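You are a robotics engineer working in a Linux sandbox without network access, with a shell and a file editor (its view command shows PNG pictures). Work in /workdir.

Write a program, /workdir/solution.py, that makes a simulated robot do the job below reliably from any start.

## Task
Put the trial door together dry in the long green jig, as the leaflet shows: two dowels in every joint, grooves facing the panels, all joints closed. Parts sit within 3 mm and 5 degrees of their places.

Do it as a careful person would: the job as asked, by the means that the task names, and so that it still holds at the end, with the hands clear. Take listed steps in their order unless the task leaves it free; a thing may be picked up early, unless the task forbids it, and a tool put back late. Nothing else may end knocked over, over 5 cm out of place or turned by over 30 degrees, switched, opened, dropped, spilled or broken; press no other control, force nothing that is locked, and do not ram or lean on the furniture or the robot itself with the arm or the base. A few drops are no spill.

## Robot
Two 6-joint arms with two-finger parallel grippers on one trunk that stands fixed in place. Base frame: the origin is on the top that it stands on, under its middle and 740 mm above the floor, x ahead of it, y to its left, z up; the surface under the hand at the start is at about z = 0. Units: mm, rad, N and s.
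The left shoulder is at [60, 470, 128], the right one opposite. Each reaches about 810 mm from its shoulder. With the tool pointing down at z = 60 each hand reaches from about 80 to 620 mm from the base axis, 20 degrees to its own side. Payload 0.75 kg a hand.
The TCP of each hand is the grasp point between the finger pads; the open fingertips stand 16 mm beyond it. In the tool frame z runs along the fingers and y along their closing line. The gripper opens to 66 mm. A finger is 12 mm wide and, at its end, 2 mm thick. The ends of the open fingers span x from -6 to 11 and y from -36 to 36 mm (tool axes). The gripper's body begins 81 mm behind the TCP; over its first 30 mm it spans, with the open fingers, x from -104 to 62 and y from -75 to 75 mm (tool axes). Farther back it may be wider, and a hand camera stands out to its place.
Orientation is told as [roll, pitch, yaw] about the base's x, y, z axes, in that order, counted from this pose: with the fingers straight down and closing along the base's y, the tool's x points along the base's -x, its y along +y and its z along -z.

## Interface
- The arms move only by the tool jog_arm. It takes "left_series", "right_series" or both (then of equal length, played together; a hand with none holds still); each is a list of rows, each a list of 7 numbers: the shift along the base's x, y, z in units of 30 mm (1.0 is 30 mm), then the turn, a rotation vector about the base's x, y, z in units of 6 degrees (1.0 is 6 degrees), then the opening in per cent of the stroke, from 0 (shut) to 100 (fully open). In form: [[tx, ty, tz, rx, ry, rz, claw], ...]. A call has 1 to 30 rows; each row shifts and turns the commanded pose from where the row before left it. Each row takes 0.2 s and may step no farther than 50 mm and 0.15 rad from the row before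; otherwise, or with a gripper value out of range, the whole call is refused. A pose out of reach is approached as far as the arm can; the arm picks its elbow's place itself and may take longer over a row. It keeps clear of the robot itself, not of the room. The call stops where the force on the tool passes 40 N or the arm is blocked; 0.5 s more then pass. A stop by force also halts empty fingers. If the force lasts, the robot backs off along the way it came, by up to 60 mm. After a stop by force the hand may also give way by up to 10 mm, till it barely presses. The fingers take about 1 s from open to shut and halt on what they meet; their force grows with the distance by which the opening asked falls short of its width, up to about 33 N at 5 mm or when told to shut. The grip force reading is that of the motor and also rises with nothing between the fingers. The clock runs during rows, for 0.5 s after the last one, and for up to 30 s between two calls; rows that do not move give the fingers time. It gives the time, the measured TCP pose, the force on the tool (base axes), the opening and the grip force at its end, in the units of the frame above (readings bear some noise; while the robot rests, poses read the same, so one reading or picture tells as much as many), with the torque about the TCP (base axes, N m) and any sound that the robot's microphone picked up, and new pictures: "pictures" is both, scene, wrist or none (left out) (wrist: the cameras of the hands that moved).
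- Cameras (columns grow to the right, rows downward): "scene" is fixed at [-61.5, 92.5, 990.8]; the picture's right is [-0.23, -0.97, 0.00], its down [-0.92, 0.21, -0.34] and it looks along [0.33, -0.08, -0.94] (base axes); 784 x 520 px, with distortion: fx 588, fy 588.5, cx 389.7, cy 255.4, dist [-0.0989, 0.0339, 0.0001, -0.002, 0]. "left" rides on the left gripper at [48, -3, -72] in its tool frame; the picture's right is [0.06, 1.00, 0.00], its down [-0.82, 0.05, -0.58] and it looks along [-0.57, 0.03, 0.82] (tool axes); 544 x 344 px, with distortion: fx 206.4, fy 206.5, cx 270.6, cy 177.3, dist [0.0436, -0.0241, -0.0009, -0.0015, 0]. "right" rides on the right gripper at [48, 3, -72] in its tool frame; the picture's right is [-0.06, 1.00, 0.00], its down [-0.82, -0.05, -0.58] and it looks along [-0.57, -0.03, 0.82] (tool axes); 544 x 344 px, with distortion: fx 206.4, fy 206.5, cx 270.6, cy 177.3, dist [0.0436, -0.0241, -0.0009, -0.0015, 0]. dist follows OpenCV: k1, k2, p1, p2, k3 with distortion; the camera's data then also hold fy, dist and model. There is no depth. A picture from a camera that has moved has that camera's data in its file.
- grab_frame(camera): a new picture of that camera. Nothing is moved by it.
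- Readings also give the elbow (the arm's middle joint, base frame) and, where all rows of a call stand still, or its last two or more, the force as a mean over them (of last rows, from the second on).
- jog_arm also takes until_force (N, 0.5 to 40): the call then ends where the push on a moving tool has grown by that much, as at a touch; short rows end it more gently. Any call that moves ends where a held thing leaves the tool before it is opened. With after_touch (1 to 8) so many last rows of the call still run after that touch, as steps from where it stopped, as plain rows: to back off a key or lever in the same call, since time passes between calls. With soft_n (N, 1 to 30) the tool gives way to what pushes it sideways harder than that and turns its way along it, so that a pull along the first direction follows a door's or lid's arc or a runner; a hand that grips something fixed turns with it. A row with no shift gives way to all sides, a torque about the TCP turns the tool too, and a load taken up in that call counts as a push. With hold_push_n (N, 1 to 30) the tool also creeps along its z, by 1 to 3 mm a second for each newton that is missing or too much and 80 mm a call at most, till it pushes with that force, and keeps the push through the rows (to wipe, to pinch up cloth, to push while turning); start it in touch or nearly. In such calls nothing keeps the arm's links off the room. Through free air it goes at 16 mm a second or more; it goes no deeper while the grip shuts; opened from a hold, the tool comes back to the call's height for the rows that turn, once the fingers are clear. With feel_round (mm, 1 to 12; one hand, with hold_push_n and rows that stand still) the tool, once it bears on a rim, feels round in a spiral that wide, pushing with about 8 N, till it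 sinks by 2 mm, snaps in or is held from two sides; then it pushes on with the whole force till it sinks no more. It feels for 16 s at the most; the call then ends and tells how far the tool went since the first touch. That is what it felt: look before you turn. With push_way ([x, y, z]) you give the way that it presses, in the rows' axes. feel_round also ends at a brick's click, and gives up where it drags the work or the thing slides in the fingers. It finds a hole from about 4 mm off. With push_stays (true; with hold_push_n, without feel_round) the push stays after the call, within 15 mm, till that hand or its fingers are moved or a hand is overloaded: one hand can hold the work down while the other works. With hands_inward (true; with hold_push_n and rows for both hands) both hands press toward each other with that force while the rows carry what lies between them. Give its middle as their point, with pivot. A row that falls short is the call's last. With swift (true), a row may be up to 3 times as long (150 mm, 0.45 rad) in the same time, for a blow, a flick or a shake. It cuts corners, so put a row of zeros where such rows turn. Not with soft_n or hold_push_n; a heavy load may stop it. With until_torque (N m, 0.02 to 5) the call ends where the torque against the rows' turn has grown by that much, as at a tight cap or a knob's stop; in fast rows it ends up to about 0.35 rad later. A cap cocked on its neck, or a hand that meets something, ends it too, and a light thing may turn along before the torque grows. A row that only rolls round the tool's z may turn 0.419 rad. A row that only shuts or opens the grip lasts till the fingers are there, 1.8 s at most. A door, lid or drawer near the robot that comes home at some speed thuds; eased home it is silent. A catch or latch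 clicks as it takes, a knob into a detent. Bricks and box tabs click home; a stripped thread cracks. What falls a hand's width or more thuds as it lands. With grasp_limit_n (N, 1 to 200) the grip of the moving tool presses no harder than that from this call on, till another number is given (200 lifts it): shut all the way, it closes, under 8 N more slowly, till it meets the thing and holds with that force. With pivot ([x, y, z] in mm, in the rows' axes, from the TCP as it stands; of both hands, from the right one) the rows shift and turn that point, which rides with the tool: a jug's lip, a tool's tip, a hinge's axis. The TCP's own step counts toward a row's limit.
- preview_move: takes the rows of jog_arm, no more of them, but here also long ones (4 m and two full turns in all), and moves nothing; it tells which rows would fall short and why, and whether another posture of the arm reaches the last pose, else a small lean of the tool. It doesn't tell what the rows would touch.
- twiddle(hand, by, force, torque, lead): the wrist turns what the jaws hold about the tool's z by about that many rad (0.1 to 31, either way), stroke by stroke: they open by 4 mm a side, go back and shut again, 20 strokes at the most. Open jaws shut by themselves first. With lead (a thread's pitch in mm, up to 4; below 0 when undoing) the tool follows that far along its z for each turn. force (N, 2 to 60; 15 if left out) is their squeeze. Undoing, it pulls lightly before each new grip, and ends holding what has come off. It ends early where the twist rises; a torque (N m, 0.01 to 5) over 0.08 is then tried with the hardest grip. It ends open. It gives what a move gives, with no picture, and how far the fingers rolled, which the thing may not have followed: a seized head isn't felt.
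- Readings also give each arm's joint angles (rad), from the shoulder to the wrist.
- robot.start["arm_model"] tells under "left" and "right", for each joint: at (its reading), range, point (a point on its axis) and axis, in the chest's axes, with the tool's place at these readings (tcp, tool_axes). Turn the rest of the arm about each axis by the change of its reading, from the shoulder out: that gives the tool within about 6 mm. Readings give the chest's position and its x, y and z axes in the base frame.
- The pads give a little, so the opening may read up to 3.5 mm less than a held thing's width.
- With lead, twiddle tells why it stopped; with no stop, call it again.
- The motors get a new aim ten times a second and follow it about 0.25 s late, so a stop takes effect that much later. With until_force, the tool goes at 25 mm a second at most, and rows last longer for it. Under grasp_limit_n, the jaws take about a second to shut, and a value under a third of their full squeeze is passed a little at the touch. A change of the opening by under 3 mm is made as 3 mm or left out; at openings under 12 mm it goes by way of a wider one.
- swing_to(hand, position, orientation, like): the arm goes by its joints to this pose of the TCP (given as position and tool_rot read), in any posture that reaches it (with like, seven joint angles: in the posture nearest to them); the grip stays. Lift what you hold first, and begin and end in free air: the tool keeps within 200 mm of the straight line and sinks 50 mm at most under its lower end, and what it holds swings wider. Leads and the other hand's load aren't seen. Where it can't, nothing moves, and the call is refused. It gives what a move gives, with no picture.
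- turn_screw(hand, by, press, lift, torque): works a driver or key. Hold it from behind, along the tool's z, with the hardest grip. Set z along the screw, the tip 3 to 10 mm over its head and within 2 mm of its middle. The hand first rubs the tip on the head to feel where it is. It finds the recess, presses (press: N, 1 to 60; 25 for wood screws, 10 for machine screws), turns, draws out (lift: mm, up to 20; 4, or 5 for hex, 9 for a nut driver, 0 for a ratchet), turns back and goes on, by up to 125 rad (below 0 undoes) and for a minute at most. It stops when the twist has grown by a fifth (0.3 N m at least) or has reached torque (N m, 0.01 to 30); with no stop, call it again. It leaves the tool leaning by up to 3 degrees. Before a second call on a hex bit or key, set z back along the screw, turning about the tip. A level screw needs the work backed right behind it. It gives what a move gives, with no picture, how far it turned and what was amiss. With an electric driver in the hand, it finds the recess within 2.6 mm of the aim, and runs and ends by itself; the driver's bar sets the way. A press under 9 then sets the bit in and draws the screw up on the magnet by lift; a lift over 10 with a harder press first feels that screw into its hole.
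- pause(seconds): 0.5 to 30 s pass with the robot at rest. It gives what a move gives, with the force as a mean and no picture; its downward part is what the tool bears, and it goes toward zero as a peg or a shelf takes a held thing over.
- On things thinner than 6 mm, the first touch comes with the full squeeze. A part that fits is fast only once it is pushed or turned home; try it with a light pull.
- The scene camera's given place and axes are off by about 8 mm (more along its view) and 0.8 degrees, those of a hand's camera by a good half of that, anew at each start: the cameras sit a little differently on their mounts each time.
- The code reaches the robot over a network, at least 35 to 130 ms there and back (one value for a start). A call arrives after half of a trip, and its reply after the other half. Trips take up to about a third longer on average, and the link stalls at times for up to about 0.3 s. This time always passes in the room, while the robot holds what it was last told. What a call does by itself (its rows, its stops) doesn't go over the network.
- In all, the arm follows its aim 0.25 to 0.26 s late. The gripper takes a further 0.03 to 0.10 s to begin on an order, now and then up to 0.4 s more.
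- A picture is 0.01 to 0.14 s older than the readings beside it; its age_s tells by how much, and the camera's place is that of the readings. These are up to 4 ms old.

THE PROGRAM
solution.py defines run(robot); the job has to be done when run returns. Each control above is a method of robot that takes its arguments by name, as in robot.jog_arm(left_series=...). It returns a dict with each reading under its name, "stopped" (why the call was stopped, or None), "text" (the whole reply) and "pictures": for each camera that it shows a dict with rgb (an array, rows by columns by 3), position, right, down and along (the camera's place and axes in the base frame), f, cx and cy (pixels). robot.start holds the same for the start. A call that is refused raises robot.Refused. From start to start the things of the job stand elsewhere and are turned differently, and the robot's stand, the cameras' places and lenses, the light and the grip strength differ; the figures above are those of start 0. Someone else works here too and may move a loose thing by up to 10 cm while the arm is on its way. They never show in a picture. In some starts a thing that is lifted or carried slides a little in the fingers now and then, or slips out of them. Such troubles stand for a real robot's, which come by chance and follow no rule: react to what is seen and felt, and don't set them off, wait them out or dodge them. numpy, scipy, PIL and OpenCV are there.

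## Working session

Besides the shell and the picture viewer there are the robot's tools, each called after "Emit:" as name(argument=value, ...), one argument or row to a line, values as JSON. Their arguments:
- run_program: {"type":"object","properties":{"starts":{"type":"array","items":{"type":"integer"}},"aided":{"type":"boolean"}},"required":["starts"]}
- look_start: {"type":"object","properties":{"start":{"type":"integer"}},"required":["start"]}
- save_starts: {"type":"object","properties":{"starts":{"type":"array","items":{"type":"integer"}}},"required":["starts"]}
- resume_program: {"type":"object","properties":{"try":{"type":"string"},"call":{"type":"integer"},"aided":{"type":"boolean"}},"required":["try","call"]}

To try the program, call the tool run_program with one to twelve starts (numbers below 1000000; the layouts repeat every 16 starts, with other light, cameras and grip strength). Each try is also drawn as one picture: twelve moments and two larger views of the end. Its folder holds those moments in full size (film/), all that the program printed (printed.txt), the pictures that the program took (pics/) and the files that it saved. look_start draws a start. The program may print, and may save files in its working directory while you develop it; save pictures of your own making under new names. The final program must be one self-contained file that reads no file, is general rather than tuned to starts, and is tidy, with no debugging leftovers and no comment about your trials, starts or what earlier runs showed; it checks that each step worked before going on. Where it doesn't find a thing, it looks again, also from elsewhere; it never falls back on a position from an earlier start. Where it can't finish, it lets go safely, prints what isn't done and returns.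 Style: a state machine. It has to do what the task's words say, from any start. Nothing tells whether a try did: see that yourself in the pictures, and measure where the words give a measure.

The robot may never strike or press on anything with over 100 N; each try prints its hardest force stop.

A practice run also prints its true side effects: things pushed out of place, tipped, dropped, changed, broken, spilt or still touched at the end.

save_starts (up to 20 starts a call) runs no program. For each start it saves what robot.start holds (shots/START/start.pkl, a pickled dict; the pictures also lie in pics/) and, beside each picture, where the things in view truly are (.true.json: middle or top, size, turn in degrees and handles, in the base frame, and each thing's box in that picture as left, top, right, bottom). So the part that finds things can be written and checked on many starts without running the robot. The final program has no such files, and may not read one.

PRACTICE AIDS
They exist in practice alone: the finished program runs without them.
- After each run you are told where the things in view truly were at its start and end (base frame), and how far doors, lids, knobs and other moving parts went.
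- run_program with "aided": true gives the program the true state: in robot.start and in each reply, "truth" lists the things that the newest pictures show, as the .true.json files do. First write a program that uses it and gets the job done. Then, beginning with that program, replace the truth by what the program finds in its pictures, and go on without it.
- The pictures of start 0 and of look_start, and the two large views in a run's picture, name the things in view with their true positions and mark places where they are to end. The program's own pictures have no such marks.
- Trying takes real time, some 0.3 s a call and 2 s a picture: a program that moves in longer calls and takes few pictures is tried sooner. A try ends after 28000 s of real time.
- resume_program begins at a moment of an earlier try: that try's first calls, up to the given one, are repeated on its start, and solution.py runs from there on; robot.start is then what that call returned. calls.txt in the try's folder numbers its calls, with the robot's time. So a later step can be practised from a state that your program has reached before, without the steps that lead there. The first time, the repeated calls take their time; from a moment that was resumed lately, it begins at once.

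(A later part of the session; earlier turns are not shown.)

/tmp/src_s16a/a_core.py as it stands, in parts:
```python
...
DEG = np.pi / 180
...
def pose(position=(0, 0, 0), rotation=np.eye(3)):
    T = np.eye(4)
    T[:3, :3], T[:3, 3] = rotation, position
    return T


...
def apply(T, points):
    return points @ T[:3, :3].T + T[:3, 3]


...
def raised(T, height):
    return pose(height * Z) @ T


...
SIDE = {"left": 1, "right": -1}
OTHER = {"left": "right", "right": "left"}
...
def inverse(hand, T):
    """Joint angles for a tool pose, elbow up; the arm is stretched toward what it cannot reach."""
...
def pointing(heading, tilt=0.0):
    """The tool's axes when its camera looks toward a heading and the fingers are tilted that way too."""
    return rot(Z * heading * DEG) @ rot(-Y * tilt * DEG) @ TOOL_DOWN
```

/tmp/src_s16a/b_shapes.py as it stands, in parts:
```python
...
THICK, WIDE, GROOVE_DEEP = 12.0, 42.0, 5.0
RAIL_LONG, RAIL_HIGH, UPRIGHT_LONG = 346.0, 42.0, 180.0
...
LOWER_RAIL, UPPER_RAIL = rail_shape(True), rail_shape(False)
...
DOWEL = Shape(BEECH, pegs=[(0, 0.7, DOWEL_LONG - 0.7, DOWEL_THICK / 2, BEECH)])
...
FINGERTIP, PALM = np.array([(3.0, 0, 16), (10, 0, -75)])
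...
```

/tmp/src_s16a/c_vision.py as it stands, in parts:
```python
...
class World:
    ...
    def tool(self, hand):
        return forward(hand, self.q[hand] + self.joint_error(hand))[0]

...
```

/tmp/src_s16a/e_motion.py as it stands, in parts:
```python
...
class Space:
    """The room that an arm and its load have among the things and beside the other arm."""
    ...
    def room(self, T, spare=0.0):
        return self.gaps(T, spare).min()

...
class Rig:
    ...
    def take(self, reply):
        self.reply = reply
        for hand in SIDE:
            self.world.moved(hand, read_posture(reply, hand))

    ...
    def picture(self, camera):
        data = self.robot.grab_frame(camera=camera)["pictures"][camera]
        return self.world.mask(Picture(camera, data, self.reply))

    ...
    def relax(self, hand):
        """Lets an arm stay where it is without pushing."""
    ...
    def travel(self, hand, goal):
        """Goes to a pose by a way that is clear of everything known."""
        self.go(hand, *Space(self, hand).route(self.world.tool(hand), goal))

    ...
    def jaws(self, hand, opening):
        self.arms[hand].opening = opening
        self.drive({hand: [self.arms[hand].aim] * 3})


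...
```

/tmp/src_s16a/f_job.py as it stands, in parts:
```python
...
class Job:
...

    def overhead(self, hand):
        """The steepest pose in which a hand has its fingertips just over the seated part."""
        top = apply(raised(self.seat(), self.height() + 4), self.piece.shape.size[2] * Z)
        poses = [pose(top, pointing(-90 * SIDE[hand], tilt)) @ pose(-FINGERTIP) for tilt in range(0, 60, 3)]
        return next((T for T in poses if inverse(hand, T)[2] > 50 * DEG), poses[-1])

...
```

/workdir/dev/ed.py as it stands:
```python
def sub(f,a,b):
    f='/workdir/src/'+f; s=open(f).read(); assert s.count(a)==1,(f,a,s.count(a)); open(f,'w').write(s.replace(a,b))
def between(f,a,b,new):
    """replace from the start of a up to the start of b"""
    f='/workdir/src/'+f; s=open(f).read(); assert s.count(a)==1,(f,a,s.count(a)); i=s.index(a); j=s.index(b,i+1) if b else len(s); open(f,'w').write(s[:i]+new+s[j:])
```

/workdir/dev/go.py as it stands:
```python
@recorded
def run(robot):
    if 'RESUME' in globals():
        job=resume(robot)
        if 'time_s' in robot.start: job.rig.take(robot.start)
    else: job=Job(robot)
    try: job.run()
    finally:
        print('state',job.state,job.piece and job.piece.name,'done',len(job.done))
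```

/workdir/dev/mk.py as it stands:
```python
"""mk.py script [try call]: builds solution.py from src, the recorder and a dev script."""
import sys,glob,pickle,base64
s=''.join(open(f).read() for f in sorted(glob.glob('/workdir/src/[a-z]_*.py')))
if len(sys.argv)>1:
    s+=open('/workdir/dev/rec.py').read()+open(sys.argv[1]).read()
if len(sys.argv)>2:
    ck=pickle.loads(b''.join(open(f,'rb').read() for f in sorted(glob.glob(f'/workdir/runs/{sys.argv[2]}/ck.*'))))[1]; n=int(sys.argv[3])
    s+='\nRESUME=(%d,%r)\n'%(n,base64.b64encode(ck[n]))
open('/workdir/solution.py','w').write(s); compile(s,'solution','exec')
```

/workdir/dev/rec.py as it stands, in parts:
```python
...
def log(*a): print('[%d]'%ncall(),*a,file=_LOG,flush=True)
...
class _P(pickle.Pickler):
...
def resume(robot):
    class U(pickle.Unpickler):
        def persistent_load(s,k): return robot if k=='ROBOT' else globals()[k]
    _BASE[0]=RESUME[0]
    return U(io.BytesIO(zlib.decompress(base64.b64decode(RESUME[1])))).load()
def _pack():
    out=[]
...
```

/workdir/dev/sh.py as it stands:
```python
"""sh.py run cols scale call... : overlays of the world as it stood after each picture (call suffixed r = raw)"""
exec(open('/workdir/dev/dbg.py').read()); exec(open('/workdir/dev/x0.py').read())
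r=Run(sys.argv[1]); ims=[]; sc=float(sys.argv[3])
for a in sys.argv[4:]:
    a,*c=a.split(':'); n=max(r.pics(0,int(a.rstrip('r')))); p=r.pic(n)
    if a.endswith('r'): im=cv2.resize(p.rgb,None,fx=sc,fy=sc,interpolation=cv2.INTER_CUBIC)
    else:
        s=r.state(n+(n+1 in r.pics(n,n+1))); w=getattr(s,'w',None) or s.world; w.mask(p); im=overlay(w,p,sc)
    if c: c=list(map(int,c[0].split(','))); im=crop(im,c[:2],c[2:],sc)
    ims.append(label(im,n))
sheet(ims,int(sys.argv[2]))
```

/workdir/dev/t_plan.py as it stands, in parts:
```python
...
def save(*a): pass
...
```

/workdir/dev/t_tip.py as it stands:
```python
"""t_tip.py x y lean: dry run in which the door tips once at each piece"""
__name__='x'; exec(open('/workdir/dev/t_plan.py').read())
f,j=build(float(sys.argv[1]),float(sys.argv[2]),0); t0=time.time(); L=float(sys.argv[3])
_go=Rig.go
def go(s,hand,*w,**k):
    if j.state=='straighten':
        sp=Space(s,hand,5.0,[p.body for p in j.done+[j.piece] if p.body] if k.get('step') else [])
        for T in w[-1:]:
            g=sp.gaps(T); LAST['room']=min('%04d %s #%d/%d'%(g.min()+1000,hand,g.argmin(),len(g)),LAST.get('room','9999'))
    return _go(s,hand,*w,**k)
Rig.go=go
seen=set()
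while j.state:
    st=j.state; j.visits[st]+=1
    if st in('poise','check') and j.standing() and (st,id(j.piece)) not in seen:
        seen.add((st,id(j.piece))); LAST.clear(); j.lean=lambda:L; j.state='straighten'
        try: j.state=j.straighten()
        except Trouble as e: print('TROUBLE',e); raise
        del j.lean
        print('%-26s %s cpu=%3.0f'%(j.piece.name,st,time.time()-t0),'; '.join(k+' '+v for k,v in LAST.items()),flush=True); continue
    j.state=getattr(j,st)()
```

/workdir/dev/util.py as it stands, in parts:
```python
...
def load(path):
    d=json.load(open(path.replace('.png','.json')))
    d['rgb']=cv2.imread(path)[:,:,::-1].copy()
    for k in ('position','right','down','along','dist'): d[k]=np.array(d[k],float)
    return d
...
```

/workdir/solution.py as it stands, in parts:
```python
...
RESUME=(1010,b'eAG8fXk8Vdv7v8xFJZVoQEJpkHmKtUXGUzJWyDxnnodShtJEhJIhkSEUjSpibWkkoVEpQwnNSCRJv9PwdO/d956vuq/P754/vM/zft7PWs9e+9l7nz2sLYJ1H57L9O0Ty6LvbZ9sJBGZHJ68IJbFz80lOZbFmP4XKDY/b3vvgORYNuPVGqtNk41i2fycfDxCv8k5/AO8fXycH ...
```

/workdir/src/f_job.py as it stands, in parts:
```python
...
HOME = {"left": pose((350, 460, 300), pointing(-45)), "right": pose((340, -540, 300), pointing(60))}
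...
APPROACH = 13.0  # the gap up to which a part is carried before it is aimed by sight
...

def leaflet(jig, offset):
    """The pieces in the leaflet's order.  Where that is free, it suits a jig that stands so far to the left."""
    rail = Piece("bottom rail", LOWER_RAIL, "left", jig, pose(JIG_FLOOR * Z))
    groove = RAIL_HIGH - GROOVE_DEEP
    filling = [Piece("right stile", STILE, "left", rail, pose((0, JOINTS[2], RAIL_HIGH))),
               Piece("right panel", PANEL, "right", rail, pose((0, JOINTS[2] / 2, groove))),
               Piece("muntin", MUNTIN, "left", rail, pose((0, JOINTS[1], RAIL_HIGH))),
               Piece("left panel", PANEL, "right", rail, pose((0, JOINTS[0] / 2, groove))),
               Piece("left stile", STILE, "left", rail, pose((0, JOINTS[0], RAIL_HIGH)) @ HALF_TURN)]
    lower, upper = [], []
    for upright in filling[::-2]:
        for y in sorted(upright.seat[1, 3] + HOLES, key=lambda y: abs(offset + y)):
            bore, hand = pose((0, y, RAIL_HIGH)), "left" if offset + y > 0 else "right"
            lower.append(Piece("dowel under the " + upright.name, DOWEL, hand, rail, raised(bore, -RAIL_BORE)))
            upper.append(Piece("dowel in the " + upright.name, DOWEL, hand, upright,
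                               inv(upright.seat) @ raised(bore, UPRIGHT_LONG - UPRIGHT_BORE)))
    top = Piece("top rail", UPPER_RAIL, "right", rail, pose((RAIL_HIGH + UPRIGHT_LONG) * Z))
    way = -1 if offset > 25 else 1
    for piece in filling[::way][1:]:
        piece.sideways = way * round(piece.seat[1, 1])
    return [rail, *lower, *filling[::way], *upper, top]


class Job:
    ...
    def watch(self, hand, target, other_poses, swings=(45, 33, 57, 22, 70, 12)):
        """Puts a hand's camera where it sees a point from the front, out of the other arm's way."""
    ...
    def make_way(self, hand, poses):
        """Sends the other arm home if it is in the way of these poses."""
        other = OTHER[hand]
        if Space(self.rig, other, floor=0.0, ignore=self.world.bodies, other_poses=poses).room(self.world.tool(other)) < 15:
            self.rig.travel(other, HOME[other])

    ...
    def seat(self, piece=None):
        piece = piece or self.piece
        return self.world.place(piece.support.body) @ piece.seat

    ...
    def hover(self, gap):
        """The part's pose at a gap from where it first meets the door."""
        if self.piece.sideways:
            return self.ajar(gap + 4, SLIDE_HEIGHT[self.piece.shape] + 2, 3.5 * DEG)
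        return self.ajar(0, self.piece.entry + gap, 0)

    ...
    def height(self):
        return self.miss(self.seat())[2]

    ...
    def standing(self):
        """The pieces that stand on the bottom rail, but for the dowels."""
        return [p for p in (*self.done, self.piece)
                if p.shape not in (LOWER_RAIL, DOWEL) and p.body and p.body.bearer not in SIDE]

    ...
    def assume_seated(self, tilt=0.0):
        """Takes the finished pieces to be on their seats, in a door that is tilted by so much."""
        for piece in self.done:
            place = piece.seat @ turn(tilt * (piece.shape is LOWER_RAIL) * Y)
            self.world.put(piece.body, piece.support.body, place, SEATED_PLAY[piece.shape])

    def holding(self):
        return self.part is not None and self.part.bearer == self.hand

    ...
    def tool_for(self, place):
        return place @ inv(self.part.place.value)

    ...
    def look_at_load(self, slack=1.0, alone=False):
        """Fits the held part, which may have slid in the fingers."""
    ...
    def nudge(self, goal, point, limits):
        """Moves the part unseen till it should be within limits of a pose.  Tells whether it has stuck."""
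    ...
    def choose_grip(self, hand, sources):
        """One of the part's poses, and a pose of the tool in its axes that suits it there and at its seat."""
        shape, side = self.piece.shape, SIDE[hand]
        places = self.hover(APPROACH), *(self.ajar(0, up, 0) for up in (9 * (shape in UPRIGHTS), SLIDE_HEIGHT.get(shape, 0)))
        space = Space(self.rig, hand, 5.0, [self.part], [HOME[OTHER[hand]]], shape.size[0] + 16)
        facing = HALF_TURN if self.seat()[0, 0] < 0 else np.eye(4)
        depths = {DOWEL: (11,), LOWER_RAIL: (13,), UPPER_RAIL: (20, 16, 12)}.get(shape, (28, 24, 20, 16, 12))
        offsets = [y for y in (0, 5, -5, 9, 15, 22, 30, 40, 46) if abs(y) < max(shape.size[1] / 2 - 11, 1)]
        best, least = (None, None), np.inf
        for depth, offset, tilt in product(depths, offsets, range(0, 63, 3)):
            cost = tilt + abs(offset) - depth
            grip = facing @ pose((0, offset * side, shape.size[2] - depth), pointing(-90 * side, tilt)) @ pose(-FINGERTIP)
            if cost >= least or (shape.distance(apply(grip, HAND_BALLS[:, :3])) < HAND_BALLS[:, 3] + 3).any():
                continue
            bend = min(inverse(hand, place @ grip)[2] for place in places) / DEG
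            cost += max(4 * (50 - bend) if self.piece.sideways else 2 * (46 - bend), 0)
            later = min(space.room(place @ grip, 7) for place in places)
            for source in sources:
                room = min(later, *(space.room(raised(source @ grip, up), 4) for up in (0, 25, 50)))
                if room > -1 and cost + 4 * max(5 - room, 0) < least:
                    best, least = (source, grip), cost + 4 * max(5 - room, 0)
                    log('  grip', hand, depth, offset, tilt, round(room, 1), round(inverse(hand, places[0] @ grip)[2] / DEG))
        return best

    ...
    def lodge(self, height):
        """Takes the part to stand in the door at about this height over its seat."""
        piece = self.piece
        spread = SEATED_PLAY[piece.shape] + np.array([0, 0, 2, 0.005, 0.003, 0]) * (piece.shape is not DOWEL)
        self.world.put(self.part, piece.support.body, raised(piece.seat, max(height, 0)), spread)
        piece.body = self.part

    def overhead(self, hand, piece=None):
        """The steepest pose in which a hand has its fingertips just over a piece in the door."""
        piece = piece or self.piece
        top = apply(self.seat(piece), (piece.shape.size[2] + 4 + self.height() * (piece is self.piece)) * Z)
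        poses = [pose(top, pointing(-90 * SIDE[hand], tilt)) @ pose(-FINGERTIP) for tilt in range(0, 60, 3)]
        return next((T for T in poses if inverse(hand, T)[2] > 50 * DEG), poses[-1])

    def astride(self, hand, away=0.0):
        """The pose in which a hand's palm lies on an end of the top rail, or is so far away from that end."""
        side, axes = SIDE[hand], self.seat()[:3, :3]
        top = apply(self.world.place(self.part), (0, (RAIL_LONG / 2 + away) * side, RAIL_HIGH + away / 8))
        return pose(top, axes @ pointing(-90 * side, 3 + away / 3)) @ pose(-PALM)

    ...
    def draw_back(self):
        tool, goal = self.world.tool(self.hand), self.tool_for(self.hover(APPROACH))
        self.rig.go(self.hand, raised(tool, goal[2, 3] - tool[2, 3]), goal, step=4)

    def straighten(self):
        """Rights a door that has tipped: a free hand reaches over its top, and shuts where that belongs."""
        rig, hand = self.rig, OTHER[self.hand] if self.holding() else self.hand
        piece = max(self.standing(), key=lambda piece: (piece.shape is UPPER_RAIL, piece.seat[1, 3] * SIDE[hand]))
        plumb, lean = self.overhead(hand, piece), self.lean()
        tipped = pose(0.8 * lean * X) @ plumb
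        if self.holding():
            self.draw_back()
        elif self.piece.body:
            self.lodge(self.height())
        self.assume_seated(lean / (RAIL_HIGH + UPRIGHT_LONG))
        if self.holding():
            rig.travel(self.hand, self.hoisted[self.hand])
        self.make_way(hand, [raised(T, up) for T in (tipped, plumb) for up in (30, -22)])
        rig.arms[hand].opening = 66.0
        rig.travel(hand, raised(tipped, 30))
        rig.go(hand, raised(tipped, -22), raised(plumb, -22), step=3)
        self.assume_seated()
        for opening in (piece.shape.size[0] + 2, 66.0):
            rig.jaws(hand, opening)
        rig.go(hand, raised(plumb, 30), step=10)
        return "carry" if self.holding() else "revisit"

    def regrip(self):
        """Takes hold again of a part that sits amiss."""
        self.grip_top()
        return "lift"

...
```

```bash
cd /workdir && (timeout 250 python3 dev/t_tip.py 324 -3 40 > /tmp/p0.txt 2>&1 &  timeout 250 python3 dev/t_tip.py 324 47 40 > /tmp/p1.txt 2>&1; wait; timeout 250 python3 dev/t_tip.py 320 99 40 > /tmp/p2.txt 2>&1 & timeout 250 python3 dev/t_tip.py 320 47 -40 > /tmp/p3.txt 2>&1; wait); for i in 0 1 2 3; do cat /tmp/p$i.txt | sed 's/dowel in the/d/; s/straighten//; s/cpu=... *//; s/  */ /g' | cut -c1-110; echo; done
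```

```text
right stile check room 1014 left #18/21; elbow 030 left [ 356. -143. 285.]
right panel poise room 1011 right #17/20; elbow 033 left [ 356. -143. 279.]
right panel check room 1043 right #13/29; elbow 055 right [ 356. -152. 284.]
muntin poise room 1043 right #13/29; elbow 055 right [ 356. -152. 284.]
muntin check room 1041 left #10/29; elbow 030 left [356. 1. 289.]
left panel poise room 0000 left #28/29; elbow 022 left [356. 0. 284.]
left panel check room 1043 right #13/29; elbow 055 right [ 356. -151. 284.]
left stile poise room 1043 right #13/29; elbow 055 right [ 356. -152. 284.]
left stile check room 1042 left #9/29; elbow 051 left [356. 146. 289.]
d left stile poise room 0963 left #25/28; elbow 055 right [ 356. -152. 284.]
d left stile check room 1032 left #22/29; elbow 053 left [355. 146. 284.]
d left stile poise room 0963 left #25/28; elbow 055 right [ 356. -152. 284.]
d left stile check room 1032 left #21/29; elbow 053 left [356. 146. 284.]
d muntin poise room 1002 left #25/28; elbow 049 left [324. 11. 285.]
d muntin check room 1032 left #21/29; elbow 045 left [329. 22. 289.]
d muntin poise room 1031 right #17/28; elbow 046 right [324. -16. 286.]
d muntin check room 1043 right #13/29; elbow 042 right [332. -35. 289.]
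d right stile poise room 0965 right #25/28; elbow 053 left [356. 146. 284.]
d right stile check room 1032 right #18/29; elbow 055 right [ 348. -149. 286.]
d right stile poise room 0952 right #25/28; elbow 053 left [356. 146. 284.]
d right stile check room 1032 right #19/29; elbow 055 right [ 356. -152. 284.]
top rail poise room 1013 right #3/28; elbow 048 right [324. -8. 299.]
top rail check room 0000 right #28/29; elbow 023 right [356. -8. 335.]
The door is together.

left stile check room 1042 left #9/29; elbow 064 left [356. 196. 290.]
left panel poise room 1043 left #9/29; elbow 054 right [324. 112. 256.]
left panel check room 1041 right #12/29; elbow 026 right [356. 113. 285.]
muntin poise room 1025 left #16/19; elbow 026 right [356. 113. 285.]
muntin check room 1043 left #12/29; elbow 063 left [329. 85. 268.]
right panel poise room 1043 left #12/29; elbow 050 right [324. -30. 260.]
right panel check room 0000 right #28/29; elbow 023 right [356. -30. 288.]
right stile poise room 0000 right #28/29; elbow 023 right [356. -30. 288.]
right stile check room 1043 left #12/29; elbow 064 left [328. -42. 269.]
d left stile poise room 0965 left #25/28; elbow 036 right [ 356. -102. 284.]
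d left stile check room 1032 left #21/29; elbow 066 left [348. 193. 286.]
d left stile poise room 0953 left #25/28; elbow 036 right [ 356. -101. 284.]
d left stile check room 1032 left #21/29; elbow 066 left [356. 196. 281.]
d muntin poise room 0982 left #25/28; elbow 036 right [ 356. -102. 284.]
d muntin check room 1032 left #21/29; elbow 040 left [331. 51. 291.]
d muntin poise room 1019 left #25/28; elbow 036 right [ 356. -102. 284.]
d muntin check room 1032 left #21/29; elbow 044 left [331. 70. 291.]
d right stile poise room 0969 right #25/28; elbow 047 right [324. -93. 286.]
d right stile check room 1032 right #16/29; elbow 036 right [ 356. -102. 284.]
d right stile poise room 0954 right #25/28; elbow 050 right [ 324. -112. 286.]
d right stile check room 1022 right #8/11; elbow 036 right [ 356. -102. 284.]
top rail poise room 1013 right #3/28; elbow 046 right [324. 40. 298.]
top rail check room 0000 right #28/29; elbow 019 right [356. 39. 334.]
The door is together.

left stile check room 1042 left #9/29; elbow 074 left [352. 248. 290.]
left panel poise room 1043 left #9/29; elbow 050 right [320. 158. 254.]
left panel check room 0000 right #28/29; elbow 011 right [350. 160. 282.]
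muntin poise room 0000 right #28/29; elbow 011 right [350. 160. 282.]
muntin check room 1043 left #12/29; elbow 066 left [327. 138. 270.]
right panel poise room 1043 left #12/29; elbow 052 right [320. 18. 259.]
right panel check room 1042 right #13/29; elbow 030 right [352. 18. 288.]
right stile poise room 1003 left #1/28; elbow 030 right [352. 18. 287.]
right stile check room 1043 left #12/29; elbow 064 left [324. -10. 267.]
d left stile poise room 0966 left #25/28; elbow 027 right [352. -53. 284.]
d left stile check room 1032 left #21/29; elbow 076 left [344. 245. 286.]
d left stile poise room 0954 left #25/28; elbow 027 right [352. -53. 284.]
d left stile check room 1032 left #21/29; elbow 076 left [352. 248. 284.]
d muntin poise room 0995 left #25/28; elbow 027 right [352. -53. 284.]
d muntin check room 1032 left #21/29; elbow 043 left [326. 97. 292.]
d muntin poise room 0980 left #25/28; elbow 027 right [352. -53. 284.]
d muntin check room 1032 left #21/29; elbow 047 left [326. 116. 291.]
d right stile poise room 0988 right #25/28; elbow 048 right [320. -44. 286.]
d right stile check room 1032 right #16/29; elbow 028 right [352. -52. 284.]
d right stile poise room 0953 right #25/28; elbow 045 right [320. -63. 286.]
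d right stile check room 1027 right #8/11; elbow 028 right [352. -53. 284.]
top rail poise room 0985 right #3/28; elbow 040 right [327. 69. 296.]
top rail check room 1038 right #8/29; elbow 030 right [352. 88. 332.]
The door is together.

left stile check room 1042 left #9/29; elbow 072 left [320. 196. 289.]
left panel poise room 1043 left #9/29; elbow 050 right [320. 113. 256.]
left panel check room 1041 right #12/29; elbow 042 right [320. 113. 284.]
muntin poise room 1025 left #16/19; elbow 042 right [320. 113. 284.]
muntin check room 1043 left #12/29; elbow 065 left [318. 81. 269.]
right panel poise room 1043 left #12/29; elbow 051 right [320. -30. 260.]
right panel check room 1043 right #13/29; elbow 041 right [320. -30. 288.]
right stile poise room 1012 left #14/17; elbow 041 right [320. -30. 288.]
right stile check room 1043 left #12/29; elbow 066 left [314. -46. 273.]
TROUBLE there is no free way
Traceback (most recent call last):
 File "/workdir/dev/t_tip.py", line 17, in <module>
 try: j.state=j.()
 ~~~~~~~~~~~~^^
 File "<string>", line 1923, in 
 File "<string>", line 1033, in travel
 File "<string>", line 908, in route
x.Trouble: there is no free way
```

```bash
cd /workdir && cat > /tmp/e4.py <<'EOF'
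exec(open('/workdir/dev/ed.py').read())
f='f_job.py'
sub(f,'cost += max(4 * (50 - bend) if self.piece.sideways else 2 * (46 - bend), 0)','cost += 4 * max((50 if self.piece.sideways else 46) - bend, 0)')
sub(f,'''                if room > -1 and cost + 4 * max(5 - room, 0) < least:
                    best, least = (source, grip), cost + 4 * max(5 - room, 0)
''','''                if room > -1 and cost + 7 * max(5 - room, 0) < least:
                    best, least = (source, grip), cost + 7 * max(5 - room, 0)
''')
between(f,'    def overhead(self, hand, piece=None):','    def astride(','''    def overhead(self, hand):
        """The steepest pose in which a hand has its fingertips just over the seated part."""
        return steepest(hand, apply(raised(self.seat(), self.height() + 4), self.piece.shape.size[2] * Z))

''')
sub(f,'''def leaflet(jig, offset):''','''def steepest(hand, point):
    """The steepest pose, with the fingers closing through the door, in which a hand's fingertips reach a point."""
    poses = [pose(point, pointing(-90 * SIDE[hand], tilt)) @ pose(-FINGERTIP) for tilt in range(0, 69, 3)]
    return next((T for T in poses if inverse(hand, T)[2] > 50 * DEG), poses[-1])


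def leaflet(jig, offset):''')
between(f,'    def straighten(self):','    def regrip(self):','''    def straighten(self):
        """Rights a door that has tipped: a free hand reaches over its top, and shuts where that belongs."""
        rig, lean, hand = self.rig, self.lean(), OTHER[self.hand] if self.holding() else self.hand
        piece = max(self.standing(), key=lambda piece: (piece.shape is UPPER_RAIL, piece.seat[1, 3] * SIDE[hand]))
        _, long, high = piece.shape.size
        top = apply(self.seat(piece), (0, 0, high + self.height() * (piece is self.piece)))
        over = steepest(hand, top + (0.8 * lean, (long - WIDE) / 2 * SIDE[hand], 30))
        if self.holding():
            self.draw_back()
        elif self.piece.body:
            self.lodge(self.height())
        self.assume_seated(lean / (RAIL_HIGH + UPRIGHT_LONG))
        rig.arms[hand].opening = 66.0
        for arm in (hand, OTHER[hand]):
            laden = arm == self.part.bearer and self.piece.shape is not DOWEL
            rig.travel(arm, self.hoisted[arm] if laden else HOME[arm])
        rig.travel(hand, over)
        rig.go(hand, raised(over, -48), pose((-0.8 * lean, 0, -48)) @ over, step=3)
        self.assume_seated()
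        for opening in (piece.shape.size[0] + 2, 66.0):
            rig.jaws(hand, opening)
        rig.go(hand, raised(self.world.tool(hand), 45), step=10)
        return "carry" if self.holding() else "revisit"

''')
EOF
python3 /tmp/e4.py; (timeout 280 python3 dev/t_tip.py 324 -3 40 > /tmp/p0.txt 2>&1 &  timeout 280 python3 dev/t_tip.py 324 47 40 > /tmp/p1.txt 2>&1; wait; timeout 280 python3 dev/t_tip.py 320 99 40 > /tmp/p2.txt 2>&1 & timeout 280 python3 dev/t_tip.py 320 47 -40 > /tmp/p3.txt 2>&1; wait); for i in 0 1 2 3; do cat /tmp/p$i.txt | sed 's/dowel in the/d/; s/straighten//; s/cpu=... *//; s/  */ /g' | grep -v 'room 10[1-9].*elbow 0[4-9]' | cut -c1-110; echo; done
```

```text
The door is together.

right stile poise room 1012 left #14/17; elbow 037 left [ 331. -118. 302.]
The door is together.

right stile poise room 1003 left #1/28; elbow 047 left [329. -74. 273.]
The door is together.

The door is together.
```

```bash
cd /workdir && (timeout 280 python3 dev/t_plan.py 324 47 x > /tmp/p1.txt 2>&1 & timeout 200 python3 dev/t_plan.py 320 99 x > /tmp/p2.txt 2>&1; wait; timeout 280 python3 dev/t_plan.py 320 50 x > /tmp/p3.txt 2>&1 & timeout 200 python3 dev/t_plan.py 320 0 x > /tmp/p0.txt 2>&1; wait); for i in 0 1 2 3; do grep -v '^dowel' /tmp/p$i.txt | grep grip | cut -c1-14,44-100; echo; done; python3 - <<'EOF'
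s=open('/workdir/dev/rec.py').read()
s=s.replace("    return U(io.BytesIO(zlib.decompress(base64.b64decode(RESUME[1])))).load()\n","    j=U(io.BytesIO(zlib.decompress(base64.b64decode(RESUME[1])))).load(); j.__dict__.setdefault('hoisted',dict(HOME)); j.watched={}\n    for p in j.todo+j.done: p.__dict__.setdefault('sideways',0)\n    return j\n")
open('/workdir/dev/rec.py','w').write(s)
EOF
python3 dev/mk.py dev/go.py 037_start27 1010
```

```text
bottom rail    grip left 13 -5 0 4.4 52; elbow 051 left carry [320.  -7
right stile    grip left 28 0 54 37.7 50; elbow 049 left carry [ 320. -
right panel    grip right 28 0 15 27.9 53; elbow 053 right carry [320. 
muntin         grip left 28 0 21 17.6 67; elbow 059 left release [320. 
left panel     grip right 12 15 45 6.2 48; elbow 047 left reach [326.  
left stile     grip left 28 0 0 14.3 80; elbow 068 right carry [331.  2
top rail       grip right 20 0 27 13.5 49; elbow 048 right carry [320. 

bottom rail    grip left 13 -5 0 4.4 69; elbow 068 left carry [324.  39
left stile     grip left 28 0 0 39.4 80; elbow 078 right carry [308.  8
left panel     grip right 28 0 51 20.1 68; elbow 056 right zip [323. 11
muntin         grip left 28 0 18 11.9 50; elbow 049 left carry [324.  2
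right panel    grip right 28 0 15 49.7 64; elbow 049 left reach [329.  
right stile    grip left 12 9 48 5.8 40; elbow 040 left carry [ 324. -1
top rail       grip right 20 0 36 13.2 47; elbow 046 right carry [324. 

bottom rail    grip left 13 -5 0 4.4 84; elbow 083 left carry [320.  91
left stile     grip left 28 0 0 39.4 89; elbow 059 right carry [262. 18
left panel     grip right 28 5 60 20.3 65; elbow 052 right zip [319. 15
muntin         grip left 28 0 6 13.8 52; elbow 051 left carry [320.  70
right panel    grip right 28 0 27 51.7 66; elbow 054 left reach [326. 1
right stile    grip left 28 0 39 3.6 49; elbow 047 left carry [336. -64
top rail       grip right 20 22 42 16.5 47; elbow 041 right reach [323.

bottom rail    grip left 13 -5 0 4.4 70; elbow 070 left carry [320.  42
left stile     grip left 28 0 0 39.4 81; elbow 078 right carry [262. 14
left panel     grip right 28 0 51 20.1 68; elbow 056 right zip [319. 11
muntin         grip left 28 0 18 11.9 52; elbow 051 left carry [320.  2
right panel    grip right 28 0 15 49.7 64; elbow 052 left reach [332.  
right stile    grip left 12 9 48 5.8 43; elbow 043 left carry [ 320. -1
top rail       grip right 20 0 36 13.2 46; elbow 046 right carry [320. 
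```

```bash
cd /workdir && sed -i 's/(0, 5, -5, 9, 15, 22, 30, 40, 46)/(0, 5, -5, 9, 15, 30, 40, 46)/' src/f_job.py && python3 dev/mk.py dev/go.py 037_start27 1010
```

```text
(no output)
```

Emit:
resume_program(
  try="037_start27",
  call=1010,
)

```text
start 27: the program ran to its end; ended at 2645 s after 177 calls; force stops 0; side effects: none; picture: runs/057_start27/film.png
truly, at the start (base frame, mm): 
truly, at the end (base frame, mm): white door stile middle [320.0, 51.0, 33.0], turned -90.0 degrees; white door stile middle [320.0, 51.0, 255.0], turned -90.0 degrees; white end rail middle [321.0, 204.0, 144.0], turned -90.0 degrees; white middle rail middle [321.0, 50.0, 144.0], turned 91.0 degrees; white end rail middle [321.0, -101.0, 144.0], turned 91.0 degrees; green door panel middle [321.0, 128.0, 144.0], turned 90.0 degrees; green door panel middle [321.0, -25.0, 144.0], turned -90.0 degrees; bored rail middle [355.0, -484.0, 26.0], turned -90.0 degrees; bored rail middle [296.0, -481.0, 26.0], turned -90.0 degrees; bored rail middle [414.0, -479.0, 26.0], turned -89.0 degrees; bored rail middle [237.0, -484.0, 26.0], turned -90.0 degrees; bored rail middle [473.0, -485.0, 26.0], turned -89.0 degrees; blue-taped backing block middle [492.0, -720.0, 21.0], turned 90.0 degrees; leaflet middle [649.0, -720.0, 133.0], turned -90.0 degrees
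The door is together.
state None top rail done 19
```

```bash
cd /workdir; dev/lr 057_start27 1020 1190 170 | grep -v 'look\|nudge\|wider' | cut -c1-170
```

```text
[1020] tops [array([0., 0., 0.]), array([0., 0., 0.]), array([0., 0., 0.])]
[1020] held 130 [-0.16 -0.05 2.01 -0.76 0.07 0.31]
[1020] ## carry top rail t=2284
[1023] watch left 180 22 72 12
[1026] tops [array([ 0.56, 0.05, -0.13]), array([ 0.51, 0.09, -0.01]), array([ 0.69, 0.04, -0.01])]
[1026] watch left 180 90 72 12
[1030] tops [array([ 0.54, -0.49, -0.31]), array([-0.76, 0.46, 0.03]), array([ 0.66, 0.04, -0.01])]
[1030] held [-0.21 2.12 1.68 -0.64 0.41 0.31]
[1030] ## poise top rail t=2315
[1039] tops [array([ 0.35, -0.54, -0.34]), array([-0.75, 0.48, 0.05]), array([ 0.72, 0.04, -0.01])]
[1039] align [ 0.11 3. -2.05 -0.19 0.18 0.07]
[1046] tops [array([ 0.28, -0.52, -0.37]), array([-0.92, 0.63, 0.05]), array([ 0.74, 0.04, -0.01])]
[1046] align [-0.42 3.07 0. -0.23 -0.19 -0.11]
[1052] tops [array([ 0.17, -0.5 , -0.4 ]), array([-0.98, 0.74, 0.07]), array([ 0.76, 0.04, -0.01])]
[1052] align [ 0.2 3.4 0.32 0.06 -0.06 0.04]
[1061] tops [array([-0.02, -0.52, -0.42]), array([-1.43, 1.1 , 0.07]), array([ 0.74, 0.04, -0.01])]
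[1061] align [-0.04 -0.73 -0.02 0.04 -0.04 0.1 ]
[1066] tops [array([-0.04, -0.52, -0.45]), array([-1.47, 1.13, 0.07]), array([ 0.74, 0.04, -0.01])]
[1066] align [ 0.49 -0.19 0.33 0.13 -0.13 0.1 ]
[1066] ## lower top rail t=2360
[1067] lower [ 1.25 0.69 12.46 0.08 -0.08 0.16] [-5.47 -7.62 -3.57]
[1068] lower () [ 1.92 0.73 11.99 0. 0.02 0.07] [-3.17 -6.23 5.02]
[1068] ## push top rail t=2365
[1069] pushed [-0.95 0.27 9.03 -0.2 0.08 0.12] [-0.94 0.37 9.05] [1.19 1.75 9.15]
[1070] pushed [-1.86 -0.35 8.91 -0.06 0.25 0.03] [-1.81 -0.29 8.91] [-1.06 -1.44 8.6 ]
[1071] pushed [ 0.94 0.29 8.84 0.17 0.11 -0.24] [0.9 0.25 8.82] [ 3.9 3.91 15.27]
[1074] tops [array([ 0.16, -0.49, -0.44]), array([-1.76, 1.1 , 0.09]), array([ 0.76, 0.04, -0.01])]
[1074] seen [ 0.16 2.65 9.1 0.05 0.16 -0.19]
[1074] ## release top rail t=2385
[1076] ## check top rail t=2391
[1076] watch right 180 45 72 12
[1078] watch left 180 22 72 12
[1082] RESULT top rail [ 0.49 -9.07 9.7 0.01 1.08 -0.2 ] 0.82 -2.7
[1082] ## press top rail t=2410
[1092] touch both (array([ 0.16, -0.66, 0.83]), array([ 1.96, -2.02, 7.63])) (array([-0.06, -0.31, 1.52]), array([4.83, 7.85, 3.21]))
[1095] press 10 [0. 1.6] l [-1.19 -1.26 10.89] [ 2. -4. 13.] r [ 0.72 -1.37 11.77] [-0. -2. 14.]
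[1098] press 14 [0. 2.] l [-0.57 -0.37 10.81] [ 0. -3. 13.] r [ 0.49 -0.6 11.75] [-0. -3. 18.]
[1101] press 18 [0. 2.4] l [-0.54 -0.82 10.25] [-1. -3. 16.] r [ 0.55 -1.29 11.32] [-1. -4. 19.]
[1104] press 21 [0. 2.8] l [ 0.63 -0.68 9.85] [ 2. -5. 22.] r [ 0.83 -1.04 11.07] [-1. -4. 22.]
[1107] press 24 [0. 3.2] l [-0.92 0.12 9.71] [-1. -3. 20.] r [ 0.05 -0.3 11.06] [-1. -5. 26.]
[1110] press 27 [0. 3.6] l [0.06 0.21 9.21] [ 1. -3. 23.] r [ 1.07 -0.68 10.99] [-0. -4. 29.]
[1113] press 28 [0. 3.6] l [-0.31 0.18 9.02] [-0. -3. 26.] r [-0.16 -0.54 10.76] [-2. -6. 25.]
[1116] press 28 [0. 3.6] l [0.71 1.08 9.04] [-0. 0. 25.] r [ 0.38 0.05 10.05] [-1. -5. 27.]
[1119] press 28 [0. 1.6] l [0.34 1.48 9.22] [ 1. -1. 26.] r [0.33 0.35 9.91] [ 2. -1. 30.]
[1122] press 28 [0. 2.] l [0.64 1.47 9.24] [-0. 0. 23.] r [-0.18 0.38 9.7 ] [ 2. -2. 29.]
[1125] press 28 [0. 2.4] l [0.79 1.52 9.13] [-1. 1. 23.] r [-0.02 0.28 9.61] [ 1. -1. 31.]
[1128] press 28 [0. 2.8] l [0.84 1.07 9.01] [ 1. -0. 25.] r [ 0.23 -0.29 9.67] [-1. -4. 30.]
[1131] press 28 [0. 3.2] l [0.9 0.52 8.64] [ 1. 2. 26.] r [ 0.01 -0.73 9.63] [-2. -7. 26.]
[1134] press 28 [0. 3.6] l [-0. 1.59 8.88] [-2. 4. 22.] r [0.46 0.02 9.02] [-2. -5. 24.]
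[1137] press 28 [0. 3.6] l [0.94 1.18 9.01] [ 1. 1. 29.] r [ 1.87 -0.17 1.95] [-1. -5. 18.]
[1140] press 28 [0. 1.6] l [0.47 1.16 9.04] [-0. 3. 24.] r [1.44 0.03 1.71] [ 2. -1. 27.]
[1143] press 28 [0. 2.] l [-0.28 1.45 9.28] [-5. 7. 20.] r [-0.04 -0.01 1.59] [ 1. -2. 25.]
[1146] press 28 [0. 2.4] l [1. 1.55 9.03] [ 0. 5. 25.] r [0.02 0.04 1.61] [ 1. -5. 23.]
[1149] press 28 [0. 2.8] l [1.11 1.01 8.95] [-0. 4. 26.] r [ 0.6 -0.44 1.82] [ 0. -4. 20.]
[1152] press 28 [0. 3.2] l [0.59 1.56 8.66] [-0. 5. 28.] r [-0.55 0.07 1.72] [-1. -6. 20.]
[1155] press 28 [0. 3.6] l [0.25 1.65 8.75] [-1. 3. 25.] r [-0.25 -0.02 1.65] [-3. -7. 19.]
[1158] press 28 [0. 3.6] l [1.04 1.84 7.89] [ 1. 5. 24.] r [1.65 0.06 1.73] [ 1. -3. 24.]
[1161] press 28 [0. 1.6] l [2.11 1.1 1.33] [ 2. 2. 20.] r [0.21 0.41 2.06] [-1. -4. 23.]
[1164] press 28 [0. 1.6] l [0.96 1.29 1.12] [ 3. 2. 32.] r [0.68 0.68 1.91] [ 2. -3. 32.]
[1167] press 28 [0. 1.6] l [0.81 1.09 1.02] [ 1. 2. 29.] r [0.02 0.55 1.7 ] [-1. -5. 27.]
[1170] press 28 [0. 1.6] l [0.5 1.21 1.03] [ 2. 0. 30.] r [-0.57 0.53 1.77] [-4. -9. 22.]
[1174] left at [0.1 1.17 1.4 ] 13.2
[1176] left at [-0.59 1.08 2.59] 13.5
[1180] ## check top rail t=2619
[1180] watch right 180 45 72 12
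[1181] watch left 180 22 72 12
[1184] RESULT top rail [ 1.07 0.12 0.6 -0.27 0.01 -0. ] 0.82 -3.5
[1184] ## choose top rail t=2628
[1184] ## retire top rail t=2628
[1187] ## report top rail t=2645
[1187] real 808.6280834674835
```

```bash
cd /workdir && dev/lr 057_start27 1024 1083 170 | grep  'look\|wider' | cut -c1-170; python3 dev/sh.py 057_start27 2 1.8 1029 1030 1065 1073 1081 1082
```

```text
[1026] wider 42.0 25 0.81
[1026] wider 118.0 25 0.73
[1026] look [0.71 0.59 0.56 0. 0. 0. 0. 0. 0. 0.81 0.88 0.95 0.73 0.78 0.9 0.89 0.77 0.56 0. 0.43]
[1026] look load 0.77
[1030] wider 118.0 5 0.88
[1030] wider 42.0 5 0.8
[1030] look [0.66 0.55 0. 0. 0. 0. 0. 0. 0. 0.92 0.88 0.8 0.86 0. 0.94 0.84 0.61 0.79 0. 0. ]
[1030] look load 0.88
[1039] look [0.71 0.6 0. 0. 0. 0. 0. 0. 0. 0.92 0.69 0.83 0.73 0. 0.88 0.96 0.96 0.93 0. 0. ]
[1039] wider 346.0 5 0.83
[1039] look load 0.83
[1046] look [0.7 0.62 0. 0. 0. 0. 0. 0. 0. 0.73 0.68 0.91 0.86 0. 0.94 0.81 0.9 0.84 0. 0. ]
[1046] wider 346.0 5 0.77
[1046] look load 0.77
[1052] look [0.69 0.57 0. 0. 0. 0. 0. 0. 0. 0.86 0.76 0.84 0.86 0. 0.94 0.83 0.87 0.74 0. 0. ]
[1052] wider 346.0 5 0.83
[1052] look load 0.83
[1061] wider 42.0 25 0.9
[1061] look [0.71 0.59 0. 0. 0. 0. 0. 0. 0. 0.84 0.64 0.9 0.82 0. 0.91 0.97 0.87 0.72 0. 0. ]
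[1061] look load 0.68
[1066] look [0.67 0.57 0. 0. 0. 0. 0. 0. 0. 0.8 0.78 0.93 0.9 0. 0.94 0.97 0.84 0.9 0. 0. ]
[1066] look load 0.78
[1074] look [0.72 0.61 0. 0. 0. 0. 0. 0. 0. 0.86 0.87 0.41 0.58 0. 0.87 0.86 0.57 0.42 0. 0. ]
[1074] wider 346.0 5 0.89
[1074] look load 0.89
[1082] wider 42.0 5 0.76
[1082] wider 118.0 25 0.93
[1082] wider 118.0 5 0.91
[1082] wider 42.0 5 0.81
[1082] wider 346.0 25 0.82
[1082] look [0.58 0.23 0. 0. 0. 0. 0. 0. 0. 0.76 0.93 0.91 0.91 0.81 0. 0.77 0. 0. 0.93 0.92 0.82]
[1082] look door 0.82
```

View /workdir/pics/a.png

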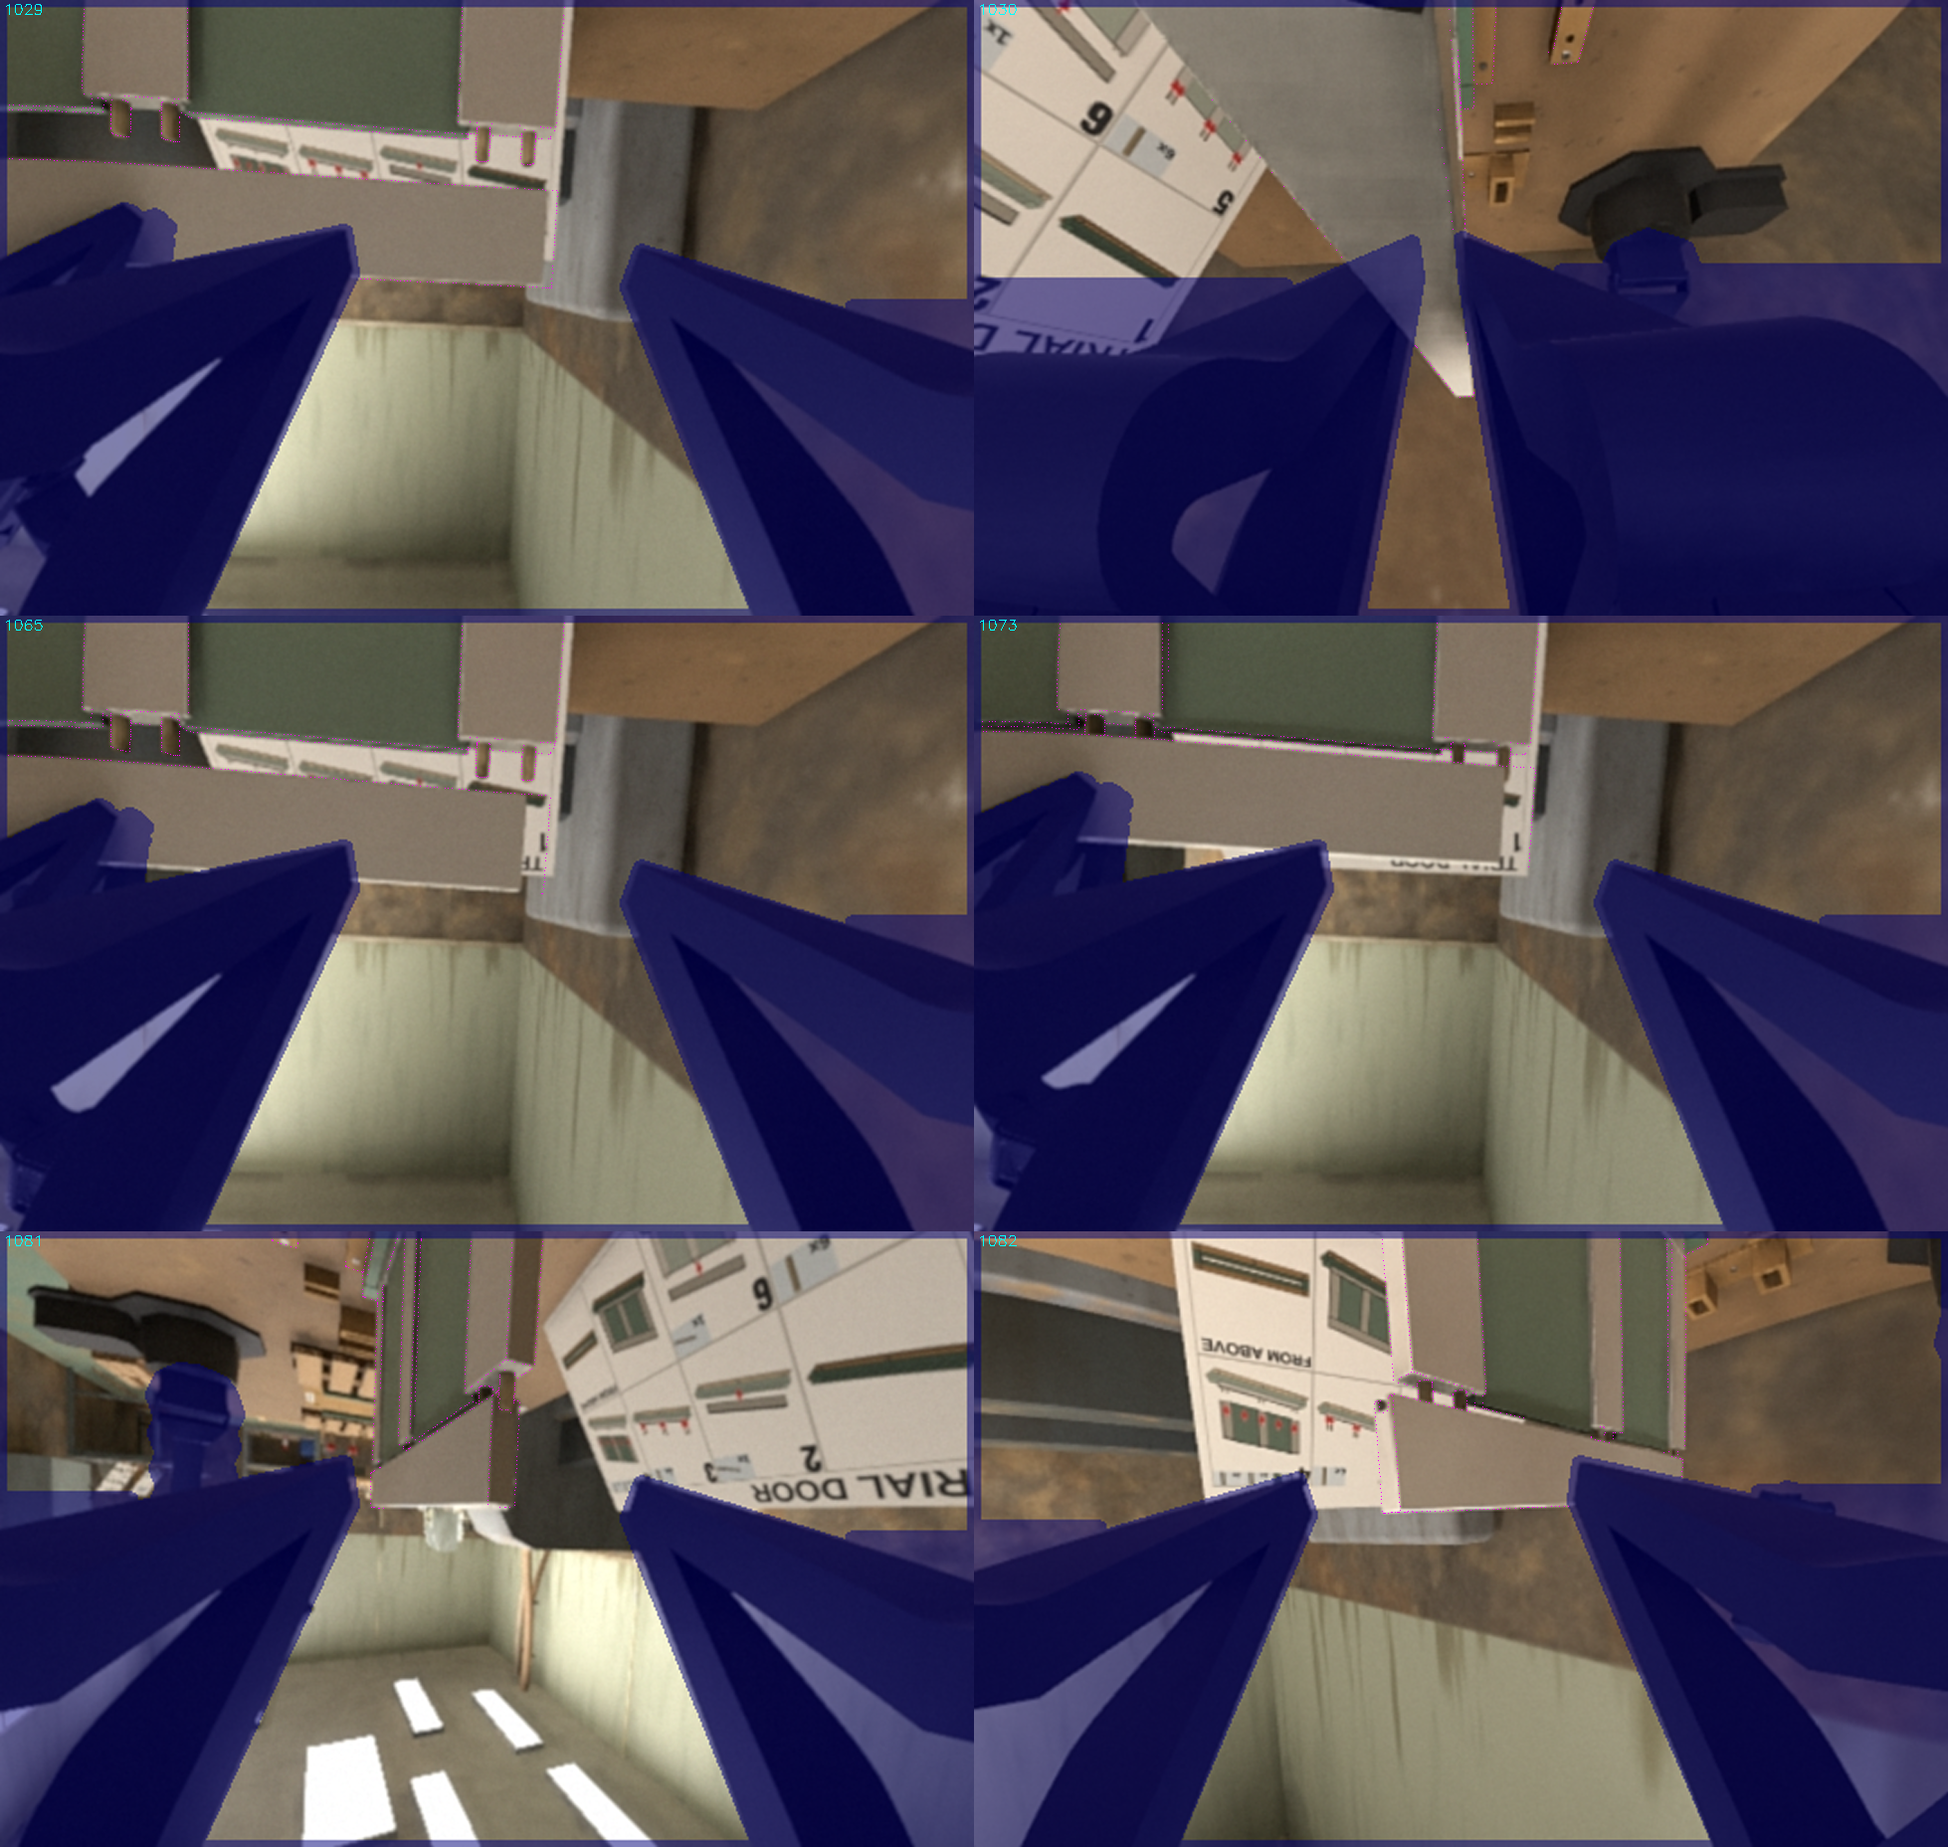

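```bash
cd /workdir && cat > dev/e_view.py <<'EOF'
@recorded
def run(robot):
    job=resume(robot); rig=job.rig; w=job.world
    if 'time_s' in robot.start: rig.take(robot.start)
    def until(test):
        while not test():
            job.visits[job.state]+=1
            job.state=getattr(job,job.state)()
    until(lambda: job.state=='carry')
    self=job
    poses = [self.tool_for(self.hover(APPROACH)), self.tool_for(self.seat())]
    self.make_way(self.hand, poses); rig.travel(self.hand, poses[0]); rig.relax(self.hand)
    target=apply(self.hover(0),140*Y)
    self.watch('left',target,poses); self.look_at_load(2)
    self.nudge(self.poised,0*Z,np.array([1,1,1.5,.01,.02,.01])); self.look_at_load()
    space=Space(rig,'left',other_poses=poses,opening=66.)
    for distance,swing,slant,dip in ((180,45,48,34),(180,57,48,34),(180,64,48,34),(150,57,48,34),(150,70,48,34),(180,57,36,34),(180,70,36,21),(180,70,48,34),(180,80,48,34),(180,90,48,34)):
        heading=swing-90
        sight,axes=pointing(heading,slant)[:,2]*distance,pointing(heading,slant-dip)
        T=pose(target-sight-axes@w.mount['left'].value[:3,3],axes); room=space.room(T,5)
        if room>10:
            rig.travel('left',T); rig.picture('left'); rig.picture('right'); save(job); 
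        log('VIEW',distance,swing,slant,dip,round(room))
EOF
python3 dev/mk.py dev/e_view.py 037_start27 1010
```

```text
(no output)
```

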